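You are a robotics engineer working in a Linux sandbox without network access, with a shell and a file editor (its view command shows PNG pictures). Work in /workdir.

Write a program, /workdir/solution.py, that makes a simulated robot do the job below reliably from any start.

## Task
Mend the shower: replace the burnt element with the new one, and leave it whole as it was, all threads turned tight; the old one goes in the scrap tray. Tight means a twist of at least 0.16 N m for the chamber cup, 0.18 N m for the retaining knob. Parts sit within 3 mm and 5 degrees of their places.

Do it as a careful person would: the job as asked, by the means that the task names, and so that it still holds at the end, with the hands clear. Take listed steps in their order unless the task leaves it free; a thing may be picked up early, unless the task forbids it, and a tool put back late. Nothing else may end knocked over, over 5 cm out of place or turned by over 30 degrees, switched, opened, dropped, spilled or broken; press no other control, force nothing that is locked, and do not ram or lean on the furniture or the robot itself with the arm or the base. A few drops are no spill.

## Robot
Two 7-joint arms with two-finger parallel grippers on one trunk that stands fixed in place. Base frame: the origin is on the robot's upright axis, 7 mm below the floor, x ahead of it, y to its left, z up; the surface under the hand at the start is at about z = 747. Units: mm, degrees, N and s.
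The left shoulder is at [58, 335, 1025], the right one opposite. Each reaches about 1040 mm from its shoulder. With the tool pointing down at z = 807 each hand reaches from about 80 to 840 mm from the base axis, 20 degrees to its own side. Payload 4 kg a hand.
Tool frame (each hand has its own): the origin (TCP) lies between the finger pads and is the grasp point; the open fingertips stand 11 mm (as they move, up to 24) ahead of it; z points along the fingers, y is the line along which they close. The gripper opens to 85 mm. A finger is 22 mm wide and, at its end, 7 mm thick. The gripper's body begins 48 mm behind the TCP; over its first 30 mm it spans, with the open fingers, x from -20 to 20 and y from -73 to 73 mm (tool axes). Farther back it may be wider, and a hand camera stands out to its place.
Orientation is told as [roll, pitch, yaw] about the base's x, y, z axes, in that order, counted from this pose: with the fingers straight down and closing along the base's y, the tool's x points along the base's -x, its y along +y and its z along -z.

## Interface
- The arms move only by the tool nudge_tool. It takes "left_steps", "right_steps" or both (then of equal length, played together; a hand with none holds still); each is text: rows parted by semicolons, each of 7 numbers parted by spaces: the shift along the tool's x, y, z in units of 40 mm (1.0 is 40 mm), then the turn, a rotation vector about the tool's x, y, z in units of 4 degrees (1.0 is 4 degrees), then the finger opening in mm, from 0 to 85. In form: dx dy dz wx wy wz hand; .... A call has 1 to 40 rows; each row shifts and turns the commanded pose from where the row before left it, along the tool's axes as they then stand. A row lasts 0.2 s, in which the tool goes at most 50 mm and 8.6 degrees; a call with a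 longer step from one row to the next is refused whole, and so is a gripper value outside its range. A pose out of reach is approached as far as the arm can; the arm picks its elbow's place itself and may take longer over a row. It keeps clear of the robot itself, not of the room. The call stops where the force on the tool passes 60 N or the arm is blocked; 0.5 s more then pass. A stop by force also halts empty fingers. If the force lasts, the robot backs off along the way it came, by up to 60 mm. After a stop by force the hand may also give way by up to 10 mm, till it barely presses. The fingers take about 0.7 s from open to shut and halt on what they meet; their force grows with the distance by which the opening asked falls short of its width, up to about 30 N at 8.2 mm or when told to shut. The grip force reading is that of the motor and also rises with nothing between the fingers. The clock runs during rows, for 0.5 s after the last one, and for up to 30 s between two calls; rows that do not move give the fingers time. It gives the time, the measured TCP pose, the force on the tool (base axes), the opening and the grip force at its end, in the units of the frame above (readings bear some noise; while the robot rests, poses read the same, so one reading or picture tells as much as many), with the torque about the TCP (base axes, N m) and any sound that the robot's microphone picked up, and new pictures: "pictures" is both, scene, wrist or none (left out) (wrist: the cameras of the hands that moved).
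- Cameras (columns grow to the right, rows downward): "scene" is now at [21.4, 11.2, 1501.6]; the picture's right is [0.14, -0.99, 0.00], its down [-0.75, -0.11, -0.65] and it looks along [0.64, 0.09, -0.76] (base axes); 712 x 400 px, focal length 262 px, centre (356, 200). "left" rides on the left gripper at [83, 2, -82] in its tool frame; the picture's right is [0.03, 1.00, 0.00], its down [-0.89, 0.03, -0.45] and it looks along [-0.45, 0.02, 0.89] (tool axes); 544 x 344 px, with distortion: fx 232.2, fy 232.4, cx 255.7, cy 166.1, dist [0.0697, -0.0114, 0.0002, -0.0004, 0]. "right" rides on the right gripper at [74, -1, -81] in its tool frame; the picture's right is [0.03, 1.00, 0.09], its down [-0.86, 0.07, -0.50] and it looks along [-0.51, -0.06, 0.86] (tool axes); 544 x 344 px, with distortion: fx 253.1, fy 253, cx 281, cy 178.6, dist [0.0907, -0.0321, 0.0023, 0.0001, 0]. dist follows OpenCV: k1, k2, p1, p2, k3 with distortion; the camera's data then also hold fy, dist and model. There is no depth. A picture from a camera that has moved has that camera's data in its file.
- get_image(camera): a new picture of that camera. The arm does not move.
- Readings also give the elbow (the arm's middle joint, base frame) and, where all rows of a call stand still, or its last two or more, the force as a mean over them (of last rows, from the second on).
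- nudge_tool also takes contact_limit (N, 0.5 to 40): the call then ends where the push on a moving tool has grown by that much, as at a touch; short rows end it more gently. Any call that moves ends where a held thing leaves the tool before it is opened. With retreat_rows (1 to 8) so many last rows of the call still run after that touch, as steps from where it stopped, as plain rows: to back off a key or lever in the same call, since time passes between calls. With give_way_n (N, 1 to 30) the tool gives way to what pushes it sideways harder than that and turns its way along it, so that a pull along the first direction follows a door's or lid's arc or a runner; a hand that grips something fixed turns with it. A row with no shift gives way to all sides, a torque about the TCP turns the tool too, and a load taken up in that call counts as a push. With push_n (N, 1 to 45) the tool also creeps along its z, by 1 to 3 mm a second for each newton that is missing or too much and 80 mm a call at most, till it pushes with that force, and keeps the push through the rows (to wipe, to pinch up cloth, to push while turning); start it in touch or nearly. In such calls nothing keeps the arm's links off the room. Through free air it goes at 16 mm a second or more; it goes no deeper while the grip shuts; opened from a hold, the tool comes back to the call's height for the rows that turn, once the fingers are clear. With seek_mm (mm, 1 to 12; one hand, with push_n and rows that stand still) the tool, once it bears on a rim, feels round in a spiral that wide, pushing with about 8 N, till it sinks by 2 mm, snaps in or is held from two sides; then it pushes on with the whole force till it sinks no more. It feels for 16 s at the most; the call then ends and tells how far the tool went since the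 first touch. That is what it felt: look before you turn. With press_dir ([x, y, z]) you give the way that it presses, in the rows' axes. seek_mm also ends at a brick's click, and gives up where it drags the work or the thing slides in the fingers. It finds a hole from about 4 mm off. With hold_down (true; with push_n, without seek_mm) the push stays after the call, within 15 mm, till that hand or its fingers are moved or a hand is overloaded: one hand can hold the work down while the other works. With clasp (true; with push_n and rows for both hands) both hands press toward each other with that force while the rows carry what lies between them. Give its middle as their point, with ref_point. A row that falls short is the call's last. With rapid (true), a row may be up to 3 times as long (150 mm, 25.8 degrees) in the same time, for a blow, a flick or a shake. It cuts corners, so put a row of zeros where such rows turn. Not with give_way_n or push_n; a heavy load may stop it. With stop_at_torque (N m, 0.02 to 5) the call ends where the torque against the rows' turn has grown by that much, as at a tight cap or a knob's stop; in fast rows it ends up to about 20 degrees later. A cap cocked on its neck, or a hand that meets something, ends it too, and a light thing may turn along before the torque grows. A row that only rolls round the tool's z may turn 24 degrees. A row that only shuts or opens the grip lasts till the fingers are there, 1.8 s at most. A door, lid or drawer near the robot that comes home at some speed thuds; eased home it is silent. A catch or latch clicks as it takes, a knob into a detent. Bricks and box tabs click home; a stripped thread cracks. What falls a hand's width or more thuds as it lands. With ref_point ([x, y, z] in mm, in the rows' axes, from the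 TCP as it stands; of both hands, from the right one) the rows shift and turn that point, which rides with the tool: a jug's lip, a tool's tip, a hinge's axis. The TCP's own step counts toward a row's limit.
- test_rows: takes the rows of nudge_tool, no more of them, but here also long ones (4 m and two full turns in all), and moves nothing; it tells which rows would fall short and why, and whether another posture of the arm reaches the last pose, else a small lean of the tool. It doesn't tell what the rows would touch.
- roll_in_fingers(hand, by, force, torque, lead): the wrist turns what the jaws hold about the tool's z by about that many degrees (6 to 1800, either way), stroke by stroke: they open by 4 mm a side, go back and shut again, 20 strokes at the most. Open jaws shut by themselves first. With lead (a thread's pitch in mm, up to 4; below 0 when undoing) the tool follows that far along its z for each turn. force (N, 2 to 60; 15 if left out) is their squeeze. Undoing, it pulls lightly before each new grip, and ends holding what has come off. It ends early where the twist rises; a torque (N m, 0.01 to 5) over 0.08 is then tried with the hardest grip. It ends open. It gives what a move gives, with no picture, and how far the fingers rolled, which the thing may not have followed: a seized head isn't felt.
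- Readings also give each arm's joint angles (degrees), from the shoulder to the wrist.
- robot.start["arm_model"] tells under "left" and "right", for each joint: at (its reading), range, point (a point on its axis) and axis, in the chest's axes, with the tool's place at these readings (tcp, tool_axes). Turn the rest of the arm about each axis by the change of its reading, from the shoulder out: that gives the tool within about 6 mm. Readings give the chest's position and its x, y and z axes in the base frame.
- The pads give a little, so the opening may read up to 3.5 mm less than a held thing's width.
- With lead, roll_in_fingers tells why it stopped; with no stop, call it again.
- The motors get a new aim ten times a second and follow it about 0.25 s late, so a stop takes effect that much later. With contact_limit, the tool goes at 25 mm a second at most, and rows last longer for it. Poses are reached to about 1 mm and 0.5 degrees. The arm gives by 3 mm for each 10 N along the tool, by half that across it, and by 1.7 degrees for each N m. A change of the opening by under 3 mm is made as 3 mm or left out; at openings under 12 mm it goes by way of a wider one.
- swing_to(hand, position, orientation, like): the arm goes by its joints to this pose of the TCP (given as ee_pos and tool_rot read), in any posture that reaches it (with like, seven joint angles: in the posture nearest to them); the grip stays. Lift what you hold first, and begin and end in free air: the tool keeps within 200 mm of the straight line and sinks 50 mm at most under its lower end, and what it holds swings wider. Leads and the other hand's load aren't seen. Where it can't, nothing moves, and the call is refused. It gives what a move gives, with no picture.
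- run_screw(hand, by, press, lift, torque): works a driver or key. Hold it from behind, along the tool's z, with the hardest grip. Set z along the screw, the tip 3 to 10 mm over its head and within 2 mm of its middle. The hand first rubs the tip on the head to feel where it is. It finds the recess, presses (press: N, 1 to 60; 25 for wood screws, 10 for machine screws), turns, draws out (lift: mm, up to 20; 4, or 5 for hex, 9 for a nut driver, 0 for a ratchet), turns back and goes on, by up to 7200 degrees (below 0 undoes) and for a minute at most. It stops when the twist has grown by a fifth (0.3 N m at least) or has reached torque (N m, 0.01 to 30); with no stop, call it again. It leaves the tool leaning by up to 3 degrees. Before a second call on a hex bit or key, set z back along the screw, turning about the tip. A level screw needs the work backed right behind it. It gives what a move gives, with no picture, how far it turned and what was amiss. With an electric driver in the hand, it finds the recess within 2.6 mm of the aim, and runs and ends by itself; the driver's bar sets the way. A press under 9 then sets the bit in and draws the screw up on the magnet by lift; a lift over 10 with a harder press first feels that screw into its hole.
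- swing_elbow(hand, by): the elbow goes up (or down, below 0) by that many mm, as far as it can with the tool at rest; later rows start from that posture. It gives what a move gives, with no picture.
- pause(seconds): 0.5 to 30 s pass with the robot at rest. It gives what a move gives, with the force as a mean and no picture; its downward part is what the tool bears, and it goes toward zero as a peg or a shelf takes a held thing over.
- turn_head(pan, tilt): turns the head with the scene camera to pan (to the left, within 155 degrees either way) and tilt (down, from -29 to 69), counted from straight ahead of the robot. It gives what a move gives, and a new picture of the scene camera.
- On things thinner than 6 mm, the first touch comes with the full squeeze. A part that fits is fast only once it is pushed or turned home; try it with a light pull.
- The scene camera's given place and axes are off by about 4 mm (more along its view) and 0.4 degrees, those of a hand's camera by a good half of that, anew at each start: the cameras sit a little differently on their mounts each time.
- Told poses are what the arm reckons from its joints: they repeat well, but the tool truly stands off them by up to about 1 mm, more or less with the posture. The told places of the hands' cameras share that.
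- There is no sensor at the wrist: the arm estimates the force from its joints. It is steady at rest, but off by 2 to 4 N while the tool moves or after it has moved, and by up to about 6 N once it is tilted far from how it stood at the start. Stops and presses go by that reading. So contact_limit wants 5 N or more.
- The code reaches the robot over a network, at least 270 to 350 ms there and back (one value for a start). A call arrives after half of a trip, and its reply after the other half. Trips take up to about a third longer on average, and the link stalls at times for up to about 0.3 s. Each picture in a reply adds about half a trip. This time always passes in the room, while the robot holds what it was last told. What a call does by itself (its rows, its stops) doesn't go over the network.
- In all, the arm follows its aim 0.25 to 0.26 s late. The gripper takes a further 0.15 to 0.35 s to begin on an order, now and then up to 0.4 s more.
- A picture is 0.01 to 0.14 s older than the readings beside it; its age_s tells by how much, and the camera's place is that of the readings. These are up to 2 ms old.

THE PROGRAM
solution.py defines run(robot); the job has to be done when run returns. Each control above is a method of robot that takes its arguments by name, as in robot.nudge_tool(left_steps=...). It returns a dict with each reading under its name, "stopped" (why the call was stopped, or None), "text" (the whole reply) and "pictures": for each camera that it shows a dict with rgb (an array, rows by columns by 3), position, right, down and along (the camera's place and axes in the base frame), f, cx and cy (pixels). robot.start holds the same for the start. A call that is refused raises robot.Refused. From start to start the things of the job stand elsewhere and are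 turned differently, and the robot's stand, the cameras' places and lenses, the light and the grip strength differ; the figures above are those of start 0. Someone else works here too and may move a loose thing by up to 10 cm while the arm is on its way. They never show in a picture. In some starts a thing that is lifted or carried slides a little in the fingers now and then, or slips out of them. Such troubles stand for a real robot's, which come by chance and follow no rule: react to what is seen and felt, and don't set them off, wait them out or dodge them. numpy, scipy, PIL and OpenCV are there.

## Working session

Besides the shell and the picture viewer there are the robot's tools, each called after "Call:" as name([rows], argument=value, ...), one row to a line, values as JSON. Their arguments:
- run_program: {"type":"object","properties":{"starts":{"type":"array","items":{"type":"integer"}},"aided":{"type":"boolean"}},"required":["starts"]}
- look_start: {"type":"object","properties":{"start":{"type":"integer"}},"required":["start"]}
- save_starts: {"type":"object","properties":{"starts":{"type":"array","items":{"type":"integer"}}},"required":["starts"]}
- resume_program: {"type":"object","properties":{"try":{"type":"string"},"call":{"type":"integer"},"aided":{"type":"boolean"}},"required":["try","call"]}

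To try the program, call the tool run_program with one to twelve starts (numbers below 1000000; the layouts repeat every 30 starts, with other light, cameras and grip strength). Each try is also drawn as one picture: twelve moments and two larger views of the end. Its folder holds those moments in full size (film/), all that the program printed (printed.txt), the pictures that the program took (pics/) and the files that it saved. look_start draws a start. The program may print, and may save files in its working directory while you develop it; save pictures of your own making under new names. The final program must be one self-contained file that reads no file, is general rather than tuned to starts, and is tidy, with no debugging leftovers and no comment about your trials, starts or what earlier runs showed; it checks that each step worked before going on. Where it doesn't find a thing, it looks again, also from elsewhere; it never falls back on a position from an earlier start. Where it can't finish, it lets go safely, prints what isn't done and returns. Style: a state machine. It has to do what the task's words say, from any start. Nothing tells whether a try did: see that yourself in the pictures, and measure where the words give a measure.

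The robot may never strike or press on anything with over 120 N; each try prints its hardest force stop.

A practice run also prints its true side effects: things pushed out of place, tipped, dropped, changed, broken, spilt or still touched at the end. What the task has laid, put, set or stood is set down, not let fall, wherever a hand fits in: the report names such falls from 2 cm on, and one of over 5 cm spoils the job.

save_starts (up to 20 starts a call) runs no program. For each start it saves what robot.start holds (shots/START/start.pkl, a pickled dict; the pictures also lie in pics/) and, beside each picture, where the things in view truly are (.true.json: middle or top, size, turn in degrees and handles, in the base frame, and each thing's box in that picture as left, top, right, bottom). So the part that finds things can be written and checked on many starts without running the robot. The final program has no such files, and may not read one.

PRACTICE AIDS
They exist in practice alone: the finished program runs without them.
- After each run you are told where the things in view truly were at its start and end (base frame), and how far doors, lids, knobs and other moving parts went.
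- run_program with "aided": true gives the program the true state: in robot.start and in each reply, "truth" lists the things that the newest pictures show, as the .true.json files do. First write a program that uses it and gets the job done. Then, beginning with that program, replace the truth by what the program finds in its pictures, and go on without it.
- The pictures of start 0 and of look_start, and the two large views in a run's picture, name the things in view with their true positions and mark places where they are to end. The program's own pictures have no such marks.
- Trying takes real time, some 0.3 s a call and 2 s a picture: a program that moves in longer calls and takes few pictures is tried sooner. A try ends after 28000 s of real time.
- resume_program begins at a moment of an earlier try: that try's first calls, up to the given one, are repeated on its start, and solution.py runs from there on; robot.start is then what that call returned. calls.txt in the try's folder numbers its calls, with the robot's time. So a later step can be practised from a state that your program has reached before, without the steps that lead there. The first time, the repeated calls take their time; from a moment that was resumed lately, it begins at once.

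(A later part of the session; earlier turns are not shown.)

```bash
cd /workdir && ls src dev && wc -l src/* && cat src/20_shapes.py
```

```text
dev:
build.py
cal.py
e1.py
e10.py
e11.py
e12.py
e2.py
e3.py
e4.py
e5.py
e6.py
e7.py
e8.py
e9.py
el.pkl
fix.pkl
hooks.py
kin.py
l
lg.sh
lib0.py
marg.py
mont.py
off.py
replay.py
s4.pkl
sub.py
tg.py
tg2.py
tl.py
tm.py
tm1.py
tma
ts.py
tsv.py
tw.py
x1.py
x_back.py
x_drop.py
x_layknob.py
x_quiet.py

src:
10_head.py
20_shapes.py
30_vision.py
40_finding.py
50_bench.py
60_arm.py
70_skills.py
80_job.py
  138 src/10_head.py
  113 src/20_shapes.py
  228 src/30_vision.py
  158 src/40_finding.py
  146 src/50_bench.py
  234 src/60_arm.py
  491 src/70_skills.py
  372 src/80_job.py
 1880 total
# ---------------------------------------------------------------- the parts

Ring = namedtuple("Ring", "radius low high paint")


class Shape:
    """A round part as a stack of cylinders on its z axis, in the proportions of the shower.

    The true size is measured at each start and applied with scaled().
    """

    def __init__(self, rings, sieve=None, scale=1.0):
        self.rings = [Ring(*ring) for ring in rings]
        self.sieve = sieve      # height of the face with the spray holes, if it has one
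        self.scale = scale
        self.height = max(ring.high for ring in self.rings)
        widest = max(self.rings)
        self.radius = widest.radius
        self.taper = bearing([widest.low, widest.radius - self.rings[0].radius])    # its slope when lying

    def scaled(self, k):
        rings = [(r * k, low * k, high * k, paint) for r, low, high, paint in self.rings]
        return Shape(rings, self.sieve and self.sieve * k, self.scale * k)

    def under(self, other, at):
        """This shape with another one stacked on it at the given height."""
        rings = [(r, low + at, high + at, paint) for r, low, high, paint in other.rings]
        sieve = other.sieve + at if other.sieve else self.sieve
        return Shape(self.rings + rings, sieve, self.scale)

    def cast(self, eye, rays):
        """For unit rays from the eye: the first ring hit (-1 for none) and the distance to it."""
        a = np.maximum(rays[:, 0] ** 2 + rays[:, 1] ** 2, 1e-12)
        b = rays[:, :2] @ eye[:2]
        rise = np.where(np.abs(rays[:, 2]) < 1e-9, 1e-9, rays[:, 2])
        first, nearest = np.full(len(rays), -1), np.full(len(rays), np.inf)
        for index, ring in enumerate(self.rings):
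            square = b * b - a * (eye[:2] @ eye[:2] - ring.radius ** 2)
            root = np.sqrt(np.maximum(square, 0))
            ends = (np.array([[ring.low], [ring.high]]) - eye[2]) / rise
            enter = np.maximum((-b - root) / a, ends.min(0))
            leave = np.minimum((-b + root) / a, ends.max(0))
            hit = (square > 0) & (enter < leave) & (enter > 0) & (enter < nearest)
            first[hit], nearest[hit] = index, enter[hit]
        return first, nearest

    def rims(self, count=16):
        """Points round the ends of all rings."""
        return np.vstack([circle(count) * ring.radius + Z * z
                          for ring in self.rings for z in (ring.low, ring.high)])

    def resting(self, axes, spot):
        """The pose with these axes in which the part rests with its middle over the spot."""
        lowest = (self.rims() @ axes.T)[:, 2].min()
        return Pose(spot - level(axes[:, 2]) * self.height / 2 - Z * lowest, axes)


ELEMENT_SEAT, CUP_SEAT, PLATE_SEAT, KNOB_SEAT = 62.3, 62.8, 78.3, 118.3    # over the mat
SIEVE_RADII = np.array([36.0, 45.0, 54.0])     # of the circles of spray holes
FEW_HOLES = 15                                  # so many dark dots may match those circles by chance

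KNOB = Shape([(16, 0, 28, "blue")])
PLATE = Shape([(62, 0, 16, "white"), (28.5, 16, 40, "white")], sieve=16)
CUP = Shape([(24.5, 0, 52, "grey"), (3.8, 52, 79, "grey")])
COVER = CUP.under(PLATE, PLATE_SEAT - CUP_SEAT).under(KNOB, KNOB_SEAT - CUP_SEAT)
NEW = Shape([(11.3, 0, 10.3, "brass"), (9, 10.3, 34.6, "coil"), (14.5, 34.6, 45.4, "cream")])
BURNT = Shape([(11.3, 0, 10.3, "brass"), (10, 10.3, 34.6, "char"), (14.5, 34.6, 45.4, "char")])
BOWL = Shape([(50, 0, 35, "bowl"), (58, 35, 55, "bowl"), (62, 55, 78, "bowl")])
OPEN_SHOWER = BOWL.under(Shape([(62.4, 0, 1.1, "white")]), 77)
SHOWER = BOWL.under(PLATE, PLATE_SEAT).under(KNOB, KNOB_SEAT)

# handle: the ring to grip; seat: the foot's height over the mat; entry: how far over its seat
# the part stands at most once it has found its way in; pitch and turns: those of its thread
Kind = namedtuple("Kind", "shape handle seat entry pitch turns")
KINDS = {
    "burnt element": Kind(BURNT, 2, ELEMENT_SEAT, 4.0, None, 0),
    "new element": Kind(NEW, 2, ELEMENT_SEAT, 4.0, None, 0),
    "cup": Kind(CUP, 0, CUP_SEAT, 9.0, 3.0, 2.3),
    "plate": Kind(PLATE, 1, PLATE_SEAT, 4.0, None, 0),
    "knob": Kind(KNOB, 0, KNOB_SEAT, 13.0, 1.25, 6.0),
    "cover": Kind(COVER, 4, CUP_SEAT, 9.0, 3.0, 2.3),      # cup, plate and knob in one piece
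}


class Part:
    """A part at its measured size, and where it was last seen or put."""

    def __init__(self, name, scale, pose):
        kind = KINDS[name]
        self.name, self.pose = name, pose
        self.shape = kind.shape.scaled(scale)
        self.handle = self.shape.rings[kind.handle]
        self.width = 2 * self.handle.radius
        self.seat = kind.seat * scale
        self.entry, self.pitch, self.turns = kind.entry, kind.pitch, kind.turns
        self.mounted = self.lost = self.refitted = False

    @property
    def middle(self):
        return self.pose.out(Z * self.shape.height / 2)

    @property
    def grip_point(self):
        return self.pose.out(Z * (self.handle.high - 1))

    @property
    def upright(self):
        return self.pose.axis[2] > 0.9

    def mount(self, shower):
        self.pose, self.mounted, self.lost = shower.shifted(Z * self.seat), True, False
```

```bash
cd /workdir && cat src/30_vision.py
```

```text
# ---------------------------------------------------------------- seeing

# Each paint's redness, blueness and brightness (logarithms, against white) and their spreads.
PAINTS = {
    "white": ((0.0, 0.0, -0.05), (0.07, 0.08, 0.3)),
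    "blue": ((-0.4, 0.72, -0.2), (0.22, 0.24, 0.5)),
    "grey": ((0.0, 0.03, -0.5), (0.07, 0.08, 0.35)),
    "cream": ((0.04, -0.14, -0.1), (0.07, 0.08, 0.4)),
    "coil": ((0.02, -0.05, -0.6), (0.08, 0.11, 0.4)),
    "brass": ((0.18, -0.8, -0.7), (0.18, 0.3, 0.6)),
    "char": ((0.16, -0.17, -1.2), (0.12, 0.11, 0.35)),
}


def fingertip(opening):
    """How far the fingertips stand ahead of the TCP at this opening."""
    return float(np.interp(opening, [0, 20, 40, 60, 85], [24, 23.8, 22, 18.3, 11]))


def sample(image, pixels):
    """The image's values at the given pixels, interpolated."""
    if not len(pixels):
        return np.zeros(pixels.shape[:-1] + image.shape[2:])
    where = np.clip(pixels, -1e4, 1e4).astype(np.float32).reshape(len(pixels), -1, 2)
    found = cv2.remap(image, where, None, cv2.INTER_LINEAR, borderMode=cv2.BORDER_REPLICATE)
    return found.reshape(pixels.shape[:-1] + image.shape[2:])


class View:
    """A picture with its camera. fix is the measured error of the camera's mount."""

    def __init__(self, picture, fix=None, tool=None, opening=85.0, white=None):
        self.rgb = cv2.GaussianBlur(picture["rgb"].astype(np.float32), (0, 0), 0.7)
        self.balance(self.brightest() if white is None else white)
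        axes = np.array([picture["right"], picture["down"], picture["along"]], float).T
        told = Pose(picture["position"], Rotation.from_matrix(axes).as_matrix())
        self.camera = told @ fix if fix else told
        self.focal = np.array([picture["f"], picture.get("fy", picture["f"])], float)
        self.centre = np.array([picture["cx"], picture["cy"]], float)
        self.dist = np.array(picture.get("dist", np.zeros(5)), float)
        self.size = np.array(self.rgb.shape[1::-1])
        self.tool, self.opening = tool, opening

    def brightest(self, mask=...):
        colours = self.rgb[mask].reshape(-1, 3)
        paleness = colours.min(1)
        return 0.95 * colours[paleness >= np.percentile(paleness, 95)].mean(0)

    def balance(self, white):
        red, green, blue = np.moveaxis(np.log(self.rgb / np.float32(white) + 0.02), -1, 0)
        self.redness, self.blueness = red - green, blue - (red + green) / 2
        self.brightness = np.maximum(np.maximum(red, green), blue)
        self.matches = {}

    def match(self, paint):
        """For each pixel, how much it looks like the paint, from 0 to 1."""
        if paint not in self.matches:
            tones = self.redness, self.blueness, self.brightness
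            misses = [(tone - mean) / spread for tone, mean, spread in zip(tones, *PAINTS[paint])]
            self.matches[paint] = np.exp(-0.5 * sum(miss ** 2 for miss in misses))
            if paint in ("white", "cream"):
                overexposed = (self.rgb.max(2) > 250) & (self.rgb.min(2) > 190)
                self.matches[paint][overexposed] = 0.8
        return self.matches[paint]

    def project(self, points, camera=None):
        local = (camera or self.camera).into(points)
        x, y = np.moveaxis(local[..., :2] / np.maximum(local[..., 2:], 1.0), -1, 0)
        k1, k2, p1, p2, k3 = self.dist
        r2 = np.minimum(x * x + y * y, 3.0)
        gain = 1 + r2 * (k1 + r2 * (k2 + r2 * k3))
        bent = np.stack([x * gain + 2 * p1 * x * y + p2 * (r2 + 2 * x * x),
                         y * gain + 2 * p2 * x * y + p1 * (r2 + 2 * y * y)], -1)
        return bent * self.focal + self.centre

    def rays(self, pixels):
        flat = ((np.asarray(pixels, float) - self.centre) / self.focal).reshape(-1, 1, 2)
        flat = cv2.undistortPoints(flat, np.eye(3), self.dist).reshape(-1, 2)
        return unit(np.c_[flat, np.ones(len(flat))]) @ self.camera.R.T

    def on_plane(self, pixels, point, normal=Z):
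        rays = self.rays(pixels)
        along = ((point - self.camera.p) @ normal) / (rays @ normal)
        return self.camera.p + rays * along[:, None]

    def sees(self, points):
        """Which points lie in the picture and not behind the hand's own fingers."""
        pixels = self.project(points)
        seen = np.all((pixels > 3) & (pixels < self.size - 4), -1)
        if self.tool is not None:
            eye = self.tool.into(self.camera.p)
            rays = self.tool.into(points) - eye
            tip, gap = fingertip(self.opening), self.opening / 2
            for side in (13.0, 0.0, -13.0):
                share = (side - eye[0]) / np.minimum(rays[..., 0], -1e-6)
                y = np.abs(eye[1] + share * rays[..., 1])
                back = tip + 2 - eye[2] - share * rays[..., 2]
                finger = (back > 0) & (y > gap - 2) & (y < gap + 16 + 1.5 * np.maximum(back - 25, 0))
                seen &= ~((share < 1.05) & (finger | (back > 66)))
        return seen


Outline = namedtuple("Outline", "points pixels normals")


def outline(view, shape, pose, spacing=3.0):
    """Where the part's paints meet each other or the background, as the view shows them."""
    eye = pose.into(view.camera.p)
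    step = spacing * length(eye - Z * shape.height / 2) / view.focal[0]
    points, tangents = [], []
    for ring in shape.rings:
        spokes = circle(max(8, int(2 * np.pi * ring.radius / step)))
        for z in (ring.low, ring.high):
            points.append(spokes * ring.radius + Z * z)
            tangents.append(np.cross(Z, spokes))
        if length(eye[:2]) > ring.radius:
            count = max(1, int((ring.high - ring.low) / step))
            heights = ring.low + (np.arange(count) + 0.5) * (ring.high - ring.low) / count
            for side in (-1, 1):
                flank = bearing(eye) + side * np.degrees(np.arccos(ring.radius / length(eye[:2])))
                points.append(heading(flank) * ring.radius + heights[:, None] * Z)
                tangents.append(np.tile(Z, (count, 1)))
    points, tangents = np.vstack(points), np.vstack(tangents)
    pixels = view.project(pose.out(points))
    normals = unit(view.project(pose.out(points + 0.1 * tangents)) - pixels)[:, ::-1] * [1, -1]
    paints = np.array([ring.paint for ring in shape.rings] + ["none"])
    one, other = (paints[shape.cast(eye, view.rays(pixels + side * normals) @ pose.R)[0]]
                  for side in (-0.4, 0.4))
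    in_front = shape.cast(eye, unit(points - eye))[1] > np.linalg.norm(points - eye, axis=1) - 1.0
    keep = (one != other) & (one != "bowl") & (other != "bowl") & in_front & view.sees(pose.out(points))
    return Outline(points[keep], pixels[keep], normals[keep])


def edge_marks(view, shape, pose, reach):
    """The outline, moved onto the picture's strongest edges within reach (pixels)."""
    line = outline(view, shape, pose)
    if not len(line.points):
        return line
    offsets = np.arange(-reach - 1, reach + 1.01, 0.5)
    profile = np.sqrt(sample(view.rgb, line.pixels[:, None] + offsets[:, None] * line.normals[:, None]))
    slope = np.linalg.norm(profile[:, 2:] - profile[:, :-2], axis=2)
    peak = (slope[:, 1:-1] >= slope[:, :-2]) & (slope[:, 1:-1] > slope[:, 2:])
    merit = peak * slope[:, 1:-1] * np.exp(-0.5 * (offsets[2:-2] / reach) ** 2)
    rows, best = np.arange(len(merit)), merit.argmax(1)
    before, top, after = (slope[rows, best + k] for k in range(3))
    shift = offsets[2:-2][best] + 0.25 * (after - before) / np.maximum(2 * top - before - after, 1e-6)
    keep = merit[rows, best] > 0.25
    return Outline(line.points[keep], (line.pixels + shift[:, None] * line.normals)[keep],
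                   line.normals[keep])


def dark_dots(view):
    """Pixels of small dark spots on a bright ground."""
    grey = view.rgb.mean(2)
    ground = cv2.morphologyEx(grey, cv2.MORPH_CLOSE, cv2.getStructuringElement(cv2.MORPH_ELLIPSE, (9, 9)))
    depth = (ground - grey) / np.maximum(ground, 1)
    count, labels, stats, _ = cv2.connectedComponentsWithStats((depth > 0.1).astype(np.uint8))
    rows, columns = np.indices(grey.shape)
    mass, x, y = (np.bincount(labels.ravel(), ((depth - 0.1) * k).ravel(), count)
                  for k in (1, columns, rows))
    keep = (stats[:, 2:4].max(1) <= 10) & (mass > 0.1)
    return np.c_[x[keep], y[keep]] / mass[keep, None]


def hole_marks(view, shape, pose):
    """The spray holes in the picture, each matched to the nearest circle of holes."""
    dots = dark_dots(view)
    if not len(dots):
        return Outline(np.zeros((0, 3)), dots, dots)
    spots = level(pose.into(view.on_plane(dots, pose.out(Z * shape.sieve), pose.axis)))
    misses = np.abs(np.linalg.norm(spots, axis=1)[:, None] - SIEVE_RADII * shape.scale)
    points = unit(spots) * SIEVE_RADII[misses.argmin(1), None] * shape.scale + Z * shape.sieve
    along = view.project(pose.out(points + np.cross(Z, unit(spots)))) - view.project(pose.out(points))
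    keep = (misses.min(1) < 3.0) & view.sees(pose.out(points))
    return Outline(points[keep], dots[keep], (unit(along)[:, ::-1] * [1, -1])[keep])


Fit = namedtuple("Fit", "pose scale fix support holes")


def fit(views, shape, pose, shift, tilt, size=0.0, mount=(0.0, 0.0), reaches=(6, 4, 2, 2)):
    """Move the shape from the given pose until it matches the pictures.

    shift (along the pose's axes), tilt, size and mount (the camera's place and turn) tell how
    far each may plausibly be off. support is the share of the outline that ends on an edge.
    """
    slack = np.r_[np.ones(3) * shift, np.ones(2) * tilt, size, np.repeat(mount, 3)]
    free = slack > 0

    def unpack(values):
        x = np.zeros(len(slack))
        x[free] = values * slack[free]
        middle = pose.out(Z * shape.height / 2)
        moved = pose.turned(turn(pose.R @ [x[3], x[4], 0]), middle).shifted(pose.R @ x[:3])
        return moved.shifted(-moved.axis * shape.height * x[5]), 1 + x[5], Pose(x[6:9], turn(x[9:]))

    def misses(values):
        moved, scale, fix = unpack(values)
        return [((view.project(moved.out(line.points * scale), camera @ fix) - line.pixels)
                 * line.normals).sum(1) for view, camera, line, _ in marks]

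    def cost(values):
        miss = np.concatenate([m / noise for m, (*_, noise) in zip(misses(values), marks)])
        return np.r_[np.sign(miss) * np.sqrt(np.log1p(miss ** 2)), values]

    cameras = [view.camera for view in views]
    values = np.zeros(free.sum())
    for reach in reaches:
        moved, scale, fix = unpack(values)
        sized, marks = shape.scaled(scale), []
        for view, camera in zip(views, cameras):
            view.camera = camera @ fix
            lines = [(edge_marks(view, sized, moved, reach), max(0.7, reach / 3))]
            if shape.sieve and reach <= 2:
                lines.append((hole_marks(view, sized, moved), 0.25))
            marks += [(view, camera, line._replace(points=line.points / scale), noise)
                      for line, noise in lines]
        values = least_squares(cost, values, diff_step=None, max_nfev=12).x
    moved, scale, fix = unpack(values)
    final = [(np.abs(m), noise < 0.5) for m, (*_, noise) in zip(misses(values), marks)]
    expected = sum(len(outline(view, shape.scaled(scale), moved).points) for view in views)
    for view, camera in zip(views, cameras):
        view.camera = camera
    return Fit(moved, scale, fix,
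               sum((m < 1.0).sum() for m, is_hole in final if not is_hole) / max(expected, 20),
               sum((m < 0.6).sum() for m, is_hole in final if is_hole) / len(views))
```

```bash
cd /workdir && cat src/40_finding.py
```

```text
# ---------------------------------------------------------------- finding

def cover_pixels(view, shape, pose):
    """Pixels on and round the part that the fingers don't hide, and the paint due at each."""
    corners = view.project(pose.out(shape.rims(8)))
    middle, span = (corners.max(0) + corners.min(0)) / 2, np.ptp(corners, axis=0)
    steps = np.linspace(-0.6, 0.6, 24)
    pixels = middle + span * grid(steps, steps)
    rays = view.rays(pixels)
    first = shape.cast(pose.into(view.camera.p), rays @ pose.R)[0]
    paints = np.array([ring.paint for ring in shape.rings] + ["none"])[first]
    seen = view.sees(view.camera.p + rays * length(pose.out(Z * shape.height / 2) - view.camera.p))
    seen &= (seen & (first >= 0)).sum() > 0.5 * (first >= 0).sum()
    return pixels[seen], paints[seen]


def likeness(view, shape, pose):
    """How well the picture's colours match the part at this pose, from 0 to 1."""
    pixels, paints = cover_pixels(view, shape, pose)
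    scores, weights = [], []
    for paint in PAINTS.keys() & set(paints):
        match = sample(view.match(paint), pixels)
        around = match[paints == "none"].sum() / max((paints == "none").sum(), 1)
        scores.append(np.log(max(match[paints == paint].mean() * (1 - around), 0.03)))
        weights.append((paints == paint).sum())
    return float(np.exp(np.average(scores, weights=weights))) if scores else 0.0


def mean_likeness(views, shape, pose):
    return np.mean([likeness(view, shape, pose) for view in views])


def aligned(views, shape, pose, ways):
    """The pose, shifted in the given ways until the colours match best."""
    for step in np.array([0.3, 0.3, 0.15, 0.15]) * shape.radius:
        shifts = [np.zeros(3), *(side * step * way for way in ways for side in (-1, 1))]
        pose = max(map(pose.shifted, shifts), key=lambda moved: mean_likeness(views, shape, moved))
    return pose


def blobs(view, paint, radius):
    """The pixels where patches of the paint, of about this radius, stand out; the clearest first."""
    match = view.match(paint)
    strength = cv2.GaussianBlur(match, (0, 0), 0.5 * radius) - cv2.blur(match, (int(5 * radius),) * 2)
    peaks = (strength == cv2.dilate(strength, np.ones((int(2 * radius) + 1,) * 2))) & (strength > 0.05)
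    rows, columns = np.nonzero(peaks)
    return np.c_[columns, rows][np.argsort(-strength[peaks])[:30]]


def attitudes(shape):
    """The directions in which the axis of a loose part may point."""
    directions = [Z, *unit(circle(8) * 0.4 + Z)]
    if not shape.sieve:
        directions += list(circle(24))
    elif shape.height > shape.radius:
        directions += list(unit(circle(12) * 1.15 - Z))     # toppled onto its rim and head
    if shape.rings[-1].radius > shape.rings[0].radius:
        directions.append(-Z)
    return directions


def distinct(poses):
    """The poses, without those whose axis runs much like that of an earlier one."""
    kept = []
    for pose in poses:
        if all(abs(pose.axis @ other.axis) < 0.95 for other in kept):
            kept.append(pose)
    return kept


def spot(view, shape, ground, last=None, possible=lambda point: True, directions=(Z,)):
    """The poses at which the picture may show the part, the likeliest first.

    ground(view, pixel, over) gives the point on the pixel's ray that lies so high over what
    a part could rest on. last is where the part is expected; possible(point) bounds the search.
    """
    guesses = []
    rests = [shape.resting(turn_onto(Z, direction), np.zeros(3)) for direction in directions]
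    distance = length(ground(view, view.centre, shape.height / 2) - view.camera.p)
    for ring in {ring.paint: ring for ring in sorted(shape.rings) if ring.paint in PAINTS}.values():
        pixels = blobs(view, ring.paint, min(ring.radius * view.focal[0] / distance, 60))
        for pixel in [pixel for pixel in pixels if possible(ground(view, pixel, ring.radius))][:3]:
            for rest in rests:
                middle = rest.out(Z * (ring.low + ring.high) / 2)
                guesses.append(rest.shifted(ground(view, pixel, middle[2]) - middle))
    guesses.sort(key=lambda pose: -likeness(view, shape, pose))
    scored = []
    for guess in guesses[1:3] + distinct(guesses)[:16] + ([last] if last else []):
        start = aligned([view], shape, guess, (X, Y))
        found = fit([view], shape, start, 3, 2 if abs(guess.axis[2]) > 0.99 else 10, reaches=(8, 5, 3, 2))
        scored.append((likeness(view, shape, found.pose) * found.support, found.pose))
    scored.sort(key=itemgetter(0), reverse=True)
    return distinct([pose for score, pose in scored if score > max(0.15, 0.6 * scored[0][0])])[:5]


def triangulate(views, poses):
    """A thing's pose, its size and the error of the camera's mount, from the pose that each view alone gives it.

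    One view can't tell a small, near thing from a large, far one; together they can.
    """
    def misses(values):
        place, size, shift = values[:3], values[3], values[4:]
        gaps = [view.camera.out(shift) + (pose.p - view.camera.p) * size - place for view, pose in zip(views, poses)]
        return np.r_[np.ravel(gaps) / 0.7, shift / 2.5, (size - 1) / 0.06]

    best = least_squares(misses, np.r_[poses[0].p, 1, 0, 0, 0]).x
    return Pose(best[:3]), best[3], Pose(best[4:])


def right_way_round(views, shape, pose):
    """The knob's pose, turned end for end if need be: its foot is the end with the dark bore."""
    ends = [pose, pose @ Pose(Z * shape.height, turn(Y * 180))]
    view, end = max(((view, end) for view in views for end in ends),
                    key=lambda pair: unit(pair[1].p - pair[0].camera.p) @ pair[1].axis)
    middle = end.out(grid(np.arange(-3, 4), np.arange(-3, 4), [0]))
    centre = np.percentile(sample(view.brightness, view.project(middle)), 10)
    face = np.median(sample(view.brightness, view.project(end.out(circle(16) * 10))))
    dbg('bore', centre - face)  #dbg
    if centre > face - 0.3:
        ends.remove(end)
        return ends[0]
    return end


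def level_ground(height):
    return lambda view, pixel, over: view.on_plane(pixel, Z * (height + over))[0]


def patch(view, mask, height):
    """The rectangle (pose, half sides) round the mask's largest patch, taken to lie level."""
    mask = cv2.morphologyEx(mask.astype(np.uint8), cv2.MORPH_OPEN, np.ones((3, 3)))
    borders, _ = cv2.findContours(mask, cv2.RETR_EXTERNAL, cv2.CHAIN_APPROX_NONE)
    if not borders:
        return Pose(Z * height), np.zeros(2)
    border = view.on_plane(max(borders, key=cv2.contourArea)[:, 0], Z * height)
    (x, y), sides, yaw = cv2.minAreaRect(border[:, :2].astype(np.float32))
    return Pose([x, y, height], turn(Z * yaw)), np.array(sides) / 2


def floor_plan(view, height):
    """For each pixel, the point that it shows on a level plane."""
    rays = view.rays(grid(np.arange(view.size[0]), np.arange(view.size[1])))
    points = view.camera.p + rays * (height - view.camera.p[2]) / np.minimum(rays[:, 2:], -0.01)
    return points.reshape(view.size[1], view.size[0], 3)


def stand_direction(views, shower, scale):
    """The bearing from the shower's axis to the post of its blue stand."""
    plate = grid(np.linspace(-68, 103, 36), np.linspace(-73, 73, 30), [10]) * scale
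    masks = [np.float32(view.blueness > np.maximum(0.15, -view.redness)) for view in views]

    def blue(degrees):
        points = Pose(shower.p, turn(Z * degrees)).out(plate)
        return sum(sample(mask, view.project(points)) @ view.sees(points) for view, mask in zip(views, masks))

    return max(range(-180, 180, 2), key=blue)
```

```bash
cd /workdir && cat src/70_skills.py
```

```text
# ---------------------------------------------------------------- handling

SNUG = 0.35                 # N m: ends a quick stroke
AIMED, TIGHT = 0.45, 0.34   # N m: the twist aimed at, and the least accepted; the readings are rough
PUSH_HOME = (20, 32, 45)    # N, tried in turn on the element's push fit
SAFE_PULL = 12.0            # N, less than the shower weighs


def opening_for(width, margin):
    """How wide to open round a thing; less where only a small margin can be kept from its surroundings."""
    return width + min(5 * margin, 20)


class Hand(Arm):
    """An arm with its camera, and what it can do with the parts."""

    def __init__(self, robot, side, bench):
        super().__init__(robot, side, bench)
        self.fix = self.white = None    # the camera's mount error and its colour of white
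        self.shower = None              # the shower's foot, as this arm reckons it
        self.scale = 1.0

    # ---- looking and feeling

    def look(self):
        picture = self.robot.get_image(camera=self.side)["pictures"][self.side]
        return View(picture, self.fix, self.pose, self.width, self.white)

    def look_from(self, point, roll=0.0):
        self.travel(self.leant(self.cleared(self.stance(point, roll))))
        if self.opening < WIDE and not self.load:
            self.set_fingers(WIDE)
        return self.look()

    def look_over(self, point, height):
        """A view of the point from above and a little short of it, clear of the fingers."""
        return self.look_from(point + Z * height - unit(level(point - self.shoulder)) * 15)

    def look_round(self, point, rolls):
        views = [self.look_from(point, rolls[0])]
        for by in np.diff(rolls):
            self.roll(by)
            views.append(self.look())
        return views

    def touch(self, top, force=None):
        """Feel with shut fingers how high a top stands that is expected at this point.

        With a force, it is first pressed down with that.
        """
        above = self.leant(self.stance(top + Z * 40, np.clip(self.roll_of(self.aim), -ROLL, ROLL)))
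        tool = Pose(top - above.axis * fingertip(0), above.R)
        self.travel(tool.shifted(Z * 16))
        self.set_fingers(0)
        if not self.feel(tool.shifted(-Z * 14), step=1.5):
            raise Setback("the fingers felt nothing where the top should be")
        if force:
            self.press(force)
            return self.touch(top)
        height = self.pose.out(hand_points(0))[:, 2].min()
        self.go(tool.shifted(Z * 16))
        self.set_fingers(WIDE)
        dbg('touch', 'height-top %.2f' % (height - top[2]))  #dbg
        return height

    def survey(self):
        """Measure the closed shower's place and size, and with them this hand's camera."""
        self.fix, self.white, foot = Pose(np.zeros(3)), None, self.bench.shower

        def sighting(view):
            guesses = spot(view, SHOWER, level_ground(foot.p[2]), foot)
            if not guesses:
                raise Setback(f"the {self.side} camera does not show the shower")
            return fit([view], SHOWER, Pose(guesses[0].p), 10, 0, reaches=(14, 8, 4, 2)).pose

        def correct_mount(fix):
            self.fix = self.fix @ fix
            for view in views:
                view.camera = view.camera @ fix

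        views = [self.look_over(foot.out(Z * SHOWER.height), 100)]
        foot = sighting(views[0])
        views += self.look_round(foot.out(Z * (SHOWER.height + 55)), (0, 120, -120))
        rough, size, fix = triangulate(views, [foot, *map(sighting, views[1:])])
        correct_mount(fix)
        shape = SHOWER.scaled(size)
        settings = dict(tilt=0, size=0.04, mount=(2.5, 0.3), reaches=(10, 5, 3, 2, 2))
        seen = fit(views, shape, rough, (5, 5, 8), **settings)
        dbg('triangulated', rough.p, '%.3f' % size, fix.p, 'sup %.2f holes %d' % (seen.support, seen.holes))  #dbg
        if seen.support < 0.6 or seen.holes < FEW_HOLES:
            raise Setback(f"what the {self.side} camera shows is not the closed shower")
        top = seen.pose.out(Z * shape.height * seen.scale)
        top[2] = self.touch(top)
        found = fit(views, shape, Pose(top - Z * shape.height), (3, 3, 0), **settings)
        self.shower, self.scale = found.pose, size * found.scale
        correct_mount(found.fix)
        pixels, paints = cover_pixels(views[1], SHOWER.scaled(self.scale), self.shower)
        self.white = np.percentile(sample(views[1].rgb, pixels[paints == "white"]), 20, axis=0) / 0.86
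        dbg('survey', top, 'scale %.3f %.3f D %.1f' % (size * seen.scale, self.scale, self.scale * 124), self.fix.p, self.white, 'sup %.2f' % found.support, truth('retaining knob'), truth('spray plate'))  #dbg
        return views

    def shower_guesses(self):
        """Where the shower may be: where it was, or else where a look from higher up shows its rim."""
        last = self.shower
        yield last
        view = self.look_over(last.out(Z * PLATE_SEAT), 180)
        yield from spot(view, OPEN_SHOWER.scaled(self.scale), level_ground(last.p[2]), last,
                        lambda place: length(level(place - last.p)) < 140)

    def see_shower(self):
        """Find the shower's axis anew. Returns "knob", "plate", "burnt element" or None: what shows on top."""
        for guess in self.shower_guesses():
            foot = self.shower.shifted(level(guess.p - self.shower.p))
            side = 1 if self.roll_of(self.aim) > 0 else -1
            views = self.look_round(foot.out(Z * (SHOWER.height * self.scale + 50)), (80 * side, -80 * side))
            settings = dict(tilt=0, size=0.005, reaches=(14, 8, 4, 2, 2))
            found = fit(views, BOWL.under(PLATE, PLATE_SEAT).scaled(self.scale), foot, 4, **settings)
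            covered = found.holes > FEW_HOLES
            if not covered:
                found = fit(views, OPEN_SHOWER.scaled(self.scale), foot, (4, 4, 0.5), **settings)
            dbg('see_shower', found.pose.p - self.shower.p, 'sup %.2f holes %d' % (found.support, found.holes), truth('clamped shower body'))  #dbg
            if found.support > 0.5:
                break
        else:
            raise Setback("the shower is not where it was")
        self.shower = self.shower.shifted(level(found.pose.p - self.shower.p))

        def shows(paint, height):
            face = self.shower.out((circle(16) * 8 + Z * height) * self.scale)
            dbg('shows', paint, [sample(view.match(paint), view.project(face)).mean() for view in views])  #dbg
            return np.mean([sample(view.match(paint), view.project(face)) for view in views]) > 0.3

        if covered:
            return "knob" if shows("blue", SHOWER.height) else "plate"
        return "burnt element" if shows("char", ELEMENT_SEAT + BURNT.height) else None

    def measure(self, part, guess):
        """Look closely, from two sides, for the part at about this pose. True if it is there."""
        aimed = guess.out(Z * part.shape.height / 2)
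        point = aimed + Z * (part.shape.height / 2 + 50)
        if self.posture(self.stance(point))[3] > 140:
            return False
        outside = np.clip(wrap(bearing(aimed - self.shoulder) - bearing(aimed - self.shower.p)), -90, 90)
        for spread in (45, 60):
            rolls = sorted((outside - spread, outside + spread), key=lambda roll: abs(roll - self.roll_of(self.aim)))
            views = [self.look_from(point, rolls[0])]
            seen = self.bench.spot(views[0], part, guess, lambda place: length(level(place - aimed)) < 60)
            if not seen:
                continue
            views.append(self.look_from(point, rolls[1]))
            found = self.best_fit(views, part, seen)
            if self.is_credible(views, part, found):
                part.pose, part.lost = found.pose, False
                if part.name == "knob":
                    part.pose = right_way_round(views, part.shape, part.pose)
                return True
        return False

    def best_fit(self, views, part, guesses):
        """One view leaves a part's distance and lean in doubt; both views decide among the guesses."""
        def merit(found):
            return found.support * mean_likeness(views, part.shape, found.pose) * (0.8 if found.pose.leaning else 1)

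        sight = unit(guesses[0].p - views[0].camera.p)
        starts = [aligned(views, part.shape, guess, (X, Y, sight)) for guess in guesses]
        starts += [guesses[0].shifted(sight * depth) for depth in (0, -7, 7, -14)]
        fits = [fit(views, part.shape, start, 5, 10, reaches=(8, 5, 3, 2, 2)) for start in starts]
        return max((self.settled(views, part, found) for found in fits), key=merit)

    def settled(self, views, part, found):
        """The fit again, with the part standing or lying flat, if it nearly does so."""
        axis, middle = found.pose.axis, found.pose.out(Z * part.shape.height / 2)
        flat = np.ptp(self.bench.heights(found.pose.out(part.shape.rims() * [0.3, 0.3, 1]), 0, part)) == 0
        lying = turn(Z * bearing(axis)) @ turn(Y * (90 - part.shape.taper))
        for axes, tilt in [(np.eye(3), 0), (turn(Y * 180), 0)] + [(lying, (10, 0))] * int(flat):
            if angle_between(axis, axes[:, 2]) < (3 if found.holes > 20 else 16):
                rest = Pose(middle - axes[:, 2] * part.shape.height / 2, axes)
                return fit(views, part.shape, rest, 3, tilt, reaches=(5, 3, 2, 2))
        return found

    def is_credible(self, views, part, found):
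        middle = found.pose.out(Z * part.shape.height / 2)
        sunk = any(middle[2] < block.heights(middle, -5) + 3 for block in self.bench.stand)
        holes_due = part.shape.sieve and not -0.85 < found.pose.axis[2] < -0.4
        first, last = (likeness(view, part.shape, found.pose) for view in views)
        moved_meanwhile = first - last > 0.35
        dbg('measure', part.name, middle, found.pose.axis, 'sup %.2f holes %d' % (found.support, found.holes), [round(likeness(view, part.shape, found.pose), 2) for view in views], truth(part.name))  #dbg
        return (found.support > (0.6 if found.pose.leaning else 0.5) and (found.holes > 20 or not holes_due)
                and (first + last) / 2 > 0.25 and not sunk and not moved_meanwhile)

    def find_on_seat(self, part):
        """True if the part has fallen onto its seat. The cup hardly shows against the bowl, so it is felt for."""
        seated = self.shower.shifted(Z * (part.seat + part.entry / 2))
        if part.name == "cup":
            with suppress(Setback):
                top = seated.out(Z * part.shape.height)
                part.pose, part.lost = seated.shifted(Z * (self.touch(top) - top[2])), False
                return True
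        return self.measure(part, seated)

    # ---- picking and placing

    def reach_round(self, tool, width, margin=6):
        """Come down to the pose with the fingers open round a thing of this width."""
        self.set_fingers(opening_for(width, margin))
        self.travel(tool.shifted(uphill(tool.R[:, 1]) * 30))
        if self.feel(tool, step=3.0) and self.pose.p[2] > tool.p[2] + 3:
            raise Setback("something is in the way of the fingers")

    def shut_on(self, part, width):
        self.set_fingers(0)
        dbg('shut', part.name, 'w-width %.1f' % (self.width - width), 'off', self.pose.into(part.middle))  #dbg
        if not -4.5 < self.width - width < 2.5:
            raise Setback(f"the fingers missed the {part.name}")
        self.gripped, closing = part, self.pose.R[:, 1]
        part.pose = part.pose.shifted(closing * (closing @ (self.pose.p - self.aim.p)))

    def hold(self, part):
        self.gripped = self.load = part
        self.held, part.mounted = self.pose.inverse() @ part.pose, False

    def take(self, part, lean=0.0):
        """Grip an upright part along its axis. Shutting from two sides centres it in the fingers."""
        def grip(roll):
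            return self.stance(part.grip_point, roll, -part.pose.axis)

        def cramped(rolls):
            roomy = all(self.fits(grip(roll), part, part.width, 6) for roll in np.linspace(*rolls, 5))
            return not roomy, rolls[0] == rolls[1], abs(rolls[0] - self.roll_of(self.aim)) + abs(rolls[1])

        pairs = [(roll - by, roll + by) for roll in range(-105, 106, 15) for by in (45, -45, 0)]
        first, second = min(pairs, key=cramped)
        self.reach_round(grip(first), part.width)
        self.shut_on(part, part.width)
        self.set_fingers(part.width + 16)
        self.roll(second - first)
        self.go(grip(second) @ Pose(np.zeros(3), turn(Y * lean)))
        self.shut_on(part, part.width)
        self.hold(part)

    def placings(self, part, tool, axis=Z):
        """Poses on free spots, with its axis so inclined, to which this grip can bring the part; the best first."""
        held = tool.inverse() @ part.pose
        axes = turn_onto(part.pose.axis, axis) @ part.pose.R

        def effort(goal):
            return abs(self.roll_of(goal) - self.roll_of(tool)) + 3 * abs(self.posture(goal)[5] - 65)

        for place in self.bench.free_spots(part, self.shoulder)[:40:4]:
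            goals = [part.shape.resting(turn(Z * yaw) @ axes, place) @ held.inverse() for yaw in range(0, 360, 15)]
            for goal in sorted(filter(self.is_easy, goals), key=effort):
                if self.fits(goal, part, part.width, 10):
                    yield goal @ held

    def fits(self, tool, part, width, margin):
        """Whether the hand has room to open and shut on the part at this pose."""
        return all(self.room(tool, margin, opening, part) > 1.5 for opening in (width, opening_for(width, margin)))

    def put_aside(self):
        """Stand the load on a free spot."""
        pose = next(self.placings(self.load, self.pose), None)
        if not pose:
            raise Setback(f"there is no free spot for the {self.load.name}")
        self.set_down(pose)

    def set_down(self, pose):
        """Lower the load until it rests at about this pose, let go and back off."""
        part = self.load
        tool = self.leant(pose @ self.held.inverse())
        above = tool.shifted(Z * LOAD_CLEARANCE)
        self.travel(self.leant(above))
        dbg_hold(self)  #dbg
        self.go(above)
        if not self.feel(tool.shifted(-Z * 16)) or self.pose.p[2] > tool.p[2] + 18:
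            self.bench.shunned.append(Block(Pose(pose.p), (0, 0), pose.p[2], part.shape.radius))
            raise Setback(f"the {part.name} did not come to rest where it should")
        dbg('set_down', part.name, 'dz %.1f' % (self.pose.p[2] - tool.p[2]))  #dbg
        self.let_go()

    def let_go(self):
        self.gripped = self.load = None
        self.set_fingers(self.width + 20)
        self.go(self.aim.shifted(uphill(self.aim.R[:, 1]) * 35), step=15)

    def slanted_grips(self, part, margin):
        """The possible fingertip grips on a part that lies or stands on its head, as (tool pose, width)."""
        axis, height = part.pose.axis, part.shape.height
        lying = axis[2] > -0.7
        across = [turn(axis * by) @ unit(np.cross(Z, axis)) for by in (0, 10, -10)] if lying else circle(12)[:6]

        def round_(ring, share, depth):
            point = part.pose.out(Z * (ring.low + share * (ring.high - ring.low)))
            return [(point, line, 2 * ring.radius, depth * ring.radius) for line in across]

        foot, head = part.shape.rings[0], part.shape.rings[-1]
        if lying:
            lines = round_(part.handle, 0.5, 0.55)
            if height < 60 and abs(axis[2]) < 0.5:
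                lines += [(part.middle, axis, height, depth) for depth in (6, 0, -5)]
            lines += round_(foot, 0.5, 0.55) + round_(head, 0.7, 0.35 if head is part.handle else 1.5)
        else:
            lines = round_(foot, 0.5, 0.55) + round_(foot, 0.3, 0.25)
        for point, line, width, depth in lines:
            for slant, closing in product((45, -35, 35, -45, 0, 20, -20), (line, -line)):
                down = -uphill(closing)
                axes = np.c_[np.cross(closing, down), closing, down] @ turn(Y * slant)
                tool = Pose(point - axes @ [-3 * np.sign(slant), 0, fingertip(width) - depth], axes)
                fouls_part = width < part.shape.radius and tool.axis @ axis > 0.1
                if not fouls_part and self.is_easy(tool) and self.fits(tool, part, width, margin):
                    yield tool, width

    def ways_to_stand(self, part, margin):
        """Each as (grip, width, the part's pose afterwards)."""
        for tool, width in self.slanted_grips(part, margin):
            if tool.axis @ part.pose.axis < -0.45:
                yield from ((tool, width, pose) for pose in self.placings(part, tool))

    def ways_to_lay(self, part, margin):
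        """Like ways_to_stand, but these lay the part down so that a second grip can stand it up."""
        for tool, width in sorted(self.slanted_grips(part, margin), key=lambda grip: round(grip[0].axis[2], 1)):
            lying = level(part.pose.axis if part.pose.axis[2] > -0.7 else -tool.axis)
            if length(lying) < 0.5:
                continue
            for pose in islice(self.placings(part, tool, unit(lying)), 24):
                laid = copy(part)
                laid.pose = pose
                if next(self.ways_to_stand(laid, 20), None):
                    yield tool, width, pose

    def ways_to_tip(self, part, margin):
        """Like ways_to_stand, but by a wide rim: the part is left leaning so little that it settles on its foot."""
        rim, axis = max(part.shape.rings), part.pose.axis
        width, leaning = rim.high - rim.low, unit(unit(level(axis)) * 0.7 + Z)
        for by, closing in product((0, 20, -20), (axis, -axis)) if part.shape.sieve and axis[2] < 0.7 else ():
            inward = turn(axis * by) @ -uphill(axis)
            point = part.pose.out(Z * (rim.low + width / 2)) - inward * rim.radius
            tool = Pose(point, np.c_[np.cross(closing, inward), closing, inward])
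            if self.is_easy(tool) and self.fits(tool, part, width, margin):
                yield from ((tool, width, pose) for pose in self.placings(part, tool, leaning))

    def turn_up(self, part, margins):
        """Stand the part up if it can be gripped for that; else lay it down where it can."""
        for margin, ways in product(margins, (self.ways_to_stand, self.ways_to_tip, self.ways_to_lay)):
            for tool, width, pose in ways(part, margin):
                dbg('turn_up', margin, 'width %.0f' % width, 'tool axis', tool.axis, 'x', tool.R[:, 0], 'goal', pose.axis, np.round(self.posture(tool)))  #dbg
                self.reach_round(tool, width, margin)
                self.shut_on(part, width)
                self.hold(part)
                self.draw_out()
                self.set_down(pose)
                return
        raise Setback(f"the {part.name} lies where it can't be gripped")

    # ---- work on the shower

    def lean_for(self, point):
        return angle_between(self.leant(self.stance(point)).axis, -Z)

    def lift_off(self, part, lean=0.0):
        """Grip a part that sits on the shower unthreaded, and draw it off."""
        self.reach_round(self.stance(part.grip_point) @ Pose(np.zeros(3), turn(Y * lean)), part.width)
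        self.shut_on(part, part.width)
        self.hold(part)
        self.draw_up(self.cleared(self.aim, 6).p[2] - self.aim.p[2])

    def pull(self, by):
        """Pull the load straight up; where it sticks, ease it with a twist and pull again. True if it came."""
        start = self.aim
        for twist in (0, 15, -15, 0):
            if not self.probe(start.shifted(Z * by).rolled(twist), SAFE_PULL, 3.0):
                return True
        self.feel(start.shifted(-Z))
        return False

    def draw_up(self, by):
        if not self.pull(by):
            part, self.load = self.load, None
            part.mounted = True
            raise Setback(f"the {part.name} does not come off the shower with a light pull")

    def draw_out(self):
        """Draw a load that is on the shower clear of whatever it may be sitting in or over."""
        if self.bench.off_axis(self.load) < BOWL.radius:
            self.draw_up(BURNT.height * self.scale)

    def roll_back(self, part, height, roll):
        """Let go of a part on its thread, and roll the open fingers back round it for the next stroke."""
        self.set_fingers(part.width + 14)
        self.aim = self.aim.shifted(Z * (self.pose.p[2] - self.aim.p[2]))
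        point = level(self.shower.p) + Z * height
        self.play([self.stance(point, rolled) for rolled in np.linspace(self.roll_of(self.aim), roll, 15)])

    def unscrew(self, part):
        """Undo the part stroke by stroke, until a light pull lifts it."""
        self.reach_round(self.stance(part.grip_point, ROLL), part.width)
        self.shut_on(part, part.width)
        for stroke in range(1, 15):
            self.roll(-2 * ROLL, -1.8, step=15)
            height = self.pose.p[2]
            self.probe(self.aim.shifted(Z * 9), step=1.2)
            dbg('unscrew', 'h %.1f rise %.1f' % (height - part.grip_point[2], self.pose.p[2] - height))  #dbg
            if self.pose.p[2] > height + 6:
                part.pose = part.pose.shifted(Z * (self.pose.p[2] - part.grip_point[2]))
                self.hold(part)
                return
            self.play([self.aim.shifted(Z * (height - self.pose.p[2]))])
            self.roll_back(part, min(height, part.grip_point[2] + 2 + stroke * part.pitch * ROLL / 180), ROLL)
            self.set_fingers(0)
        raise Setback(f"the {part.name} does not come off its thread")

    def take_off(self, part):
        """Take the top part off the shower."""
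        part.mount(self.shower)
        if part.pitch:
            self.unscrew(part)
            self.draw_out()
        else:
            self.lift_off(part)

    def over_seat(self):
        return (self.pose @ self.held).p[2] - self.shower.p[2] - self.load.seat

    def offer(self, roll):
        """Lower the load onto the shower's axis until it has found its way in.

        One that seems too high but holds against a pull is in, and has slid in the fingers.
        """
        part = self.load

        def tool(over):
            foot = self.shower.p + Z * (part.seat + over)
            pose = Pose(foot) @ self.held.inverse()
            return pose.turned(turn(Z * (self.roll_of(pose) - roll)), foot)

        clear = tool(LOAD_CLEARANCE - self.room(tool(0)))
        self.travel(clear)
        dbg_hold(self)  #dbg
        self.go(clear)
        self.feel(tool(-5))
        dbg('offer', part.name, 'over %.1f' % self.over_seat(), 'foot off', level((self.pose @ self.held).p - self.shower.p))  #dbg
        if part.entry < self.over_seat() < part.shape.height + 15:
            self.press(8, seek_mm=5)
            dbg('offer sought', part.name, 'over %.1f' % self.over_seat(), 'foot off', level((self.pose @ self.held).p - self.shower.p))  #dbg
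            self.feel(self.aim.shifted(-Z * (self.over_seat() + 5)))
        if self.over_seat() > part.entry and self.pull(clear.p[2] - self.aim.p[2]):
            raise Setback(f"the {part.name} does not find its way in")

    def screw_down(self, part):
        """Run the gripped part down its thread and turn it tight. Returns the twist measured."""
        gentle, height = self.width - 4, min(self.pose.p[2], part.grip_point[2] + part.entry)
        strokes = int(part.turns * 180 / ROLL) + 1
        for stroke in range(strokes + 8):
            self.set_fingers(gentle)
            start = self.roll_of(self.aim)
            snug = self.roll(ROLL - start, part.pitch * (ROLL - start) / 360 + 0.6, step=12, stop_at_torque=SNUG)
            dbg('screw', snug, 'z %.1f roll %.0f' % (self.pose.p[2] - part.grip_point[2], self.roll_of(self.pose)), self.torque, self.reading("ft_force"))  #dbg
            height -= part.pitch * (self.roll_of(self.aim) - start) / 360
            self.roll_back(part, max(height, part.grip_point[2] + 1.5), -ROLL)
            dbg_yaw(self)  #dbg
            for _ in range(4 if snug or stroke > strokes else 0):
                twist = self.tighten(part)
                if twist > TIGHT:
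                    return twist
                if twist < 0.12:
                    break
        raise Setback(f"the {part.name} does not get tight")

    def tighten(self, part):
        """Turn on in small steps with the hardest grip. Returns the twist: the torque that goes as the fingers open."""
        unloaded = self.torque
        self.set_fingers(0)
        for step in range(40):
            self.roll(0.7)
            loaded = self.torque
            dbg('twist %.2f (%.2f)' % (loaded - unloaded, unloaded))  #dbg
            if loaded - unloaded > AIMED or (step > 7 and loaded - unloaded < 0.1):
                break
        self.set_fingers(part.width + 14)
        dbg('released %.2f' % (loaded - self.torque))  #dbg
        dbg_yaw(self)  #dbg
        return loaded - self.torque

    def carry_shower(self, knob, frame):
        """Lift the closed shower a little by its knob, and set it down with its stand at this frame."""
        across = bearing(self.stance(knob.grip_point).R[:, 1]) - bearing(self.bench.frame.R[:, 0])
        tool = self.stance(knob.grip_point, wrap(2 * across) / 2)      # so the pads bear the post's weight
        goal = frame @ self.bench.frame.inverse() @ tool
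        self.reach_round(tool, knob.width)
        self.shut_on(knob, knob.width)
        self.play(self.line([tool.shifted(Z * 15), goal.shifted(Z * 15), goal], 3.0))
        self.let_go()
```

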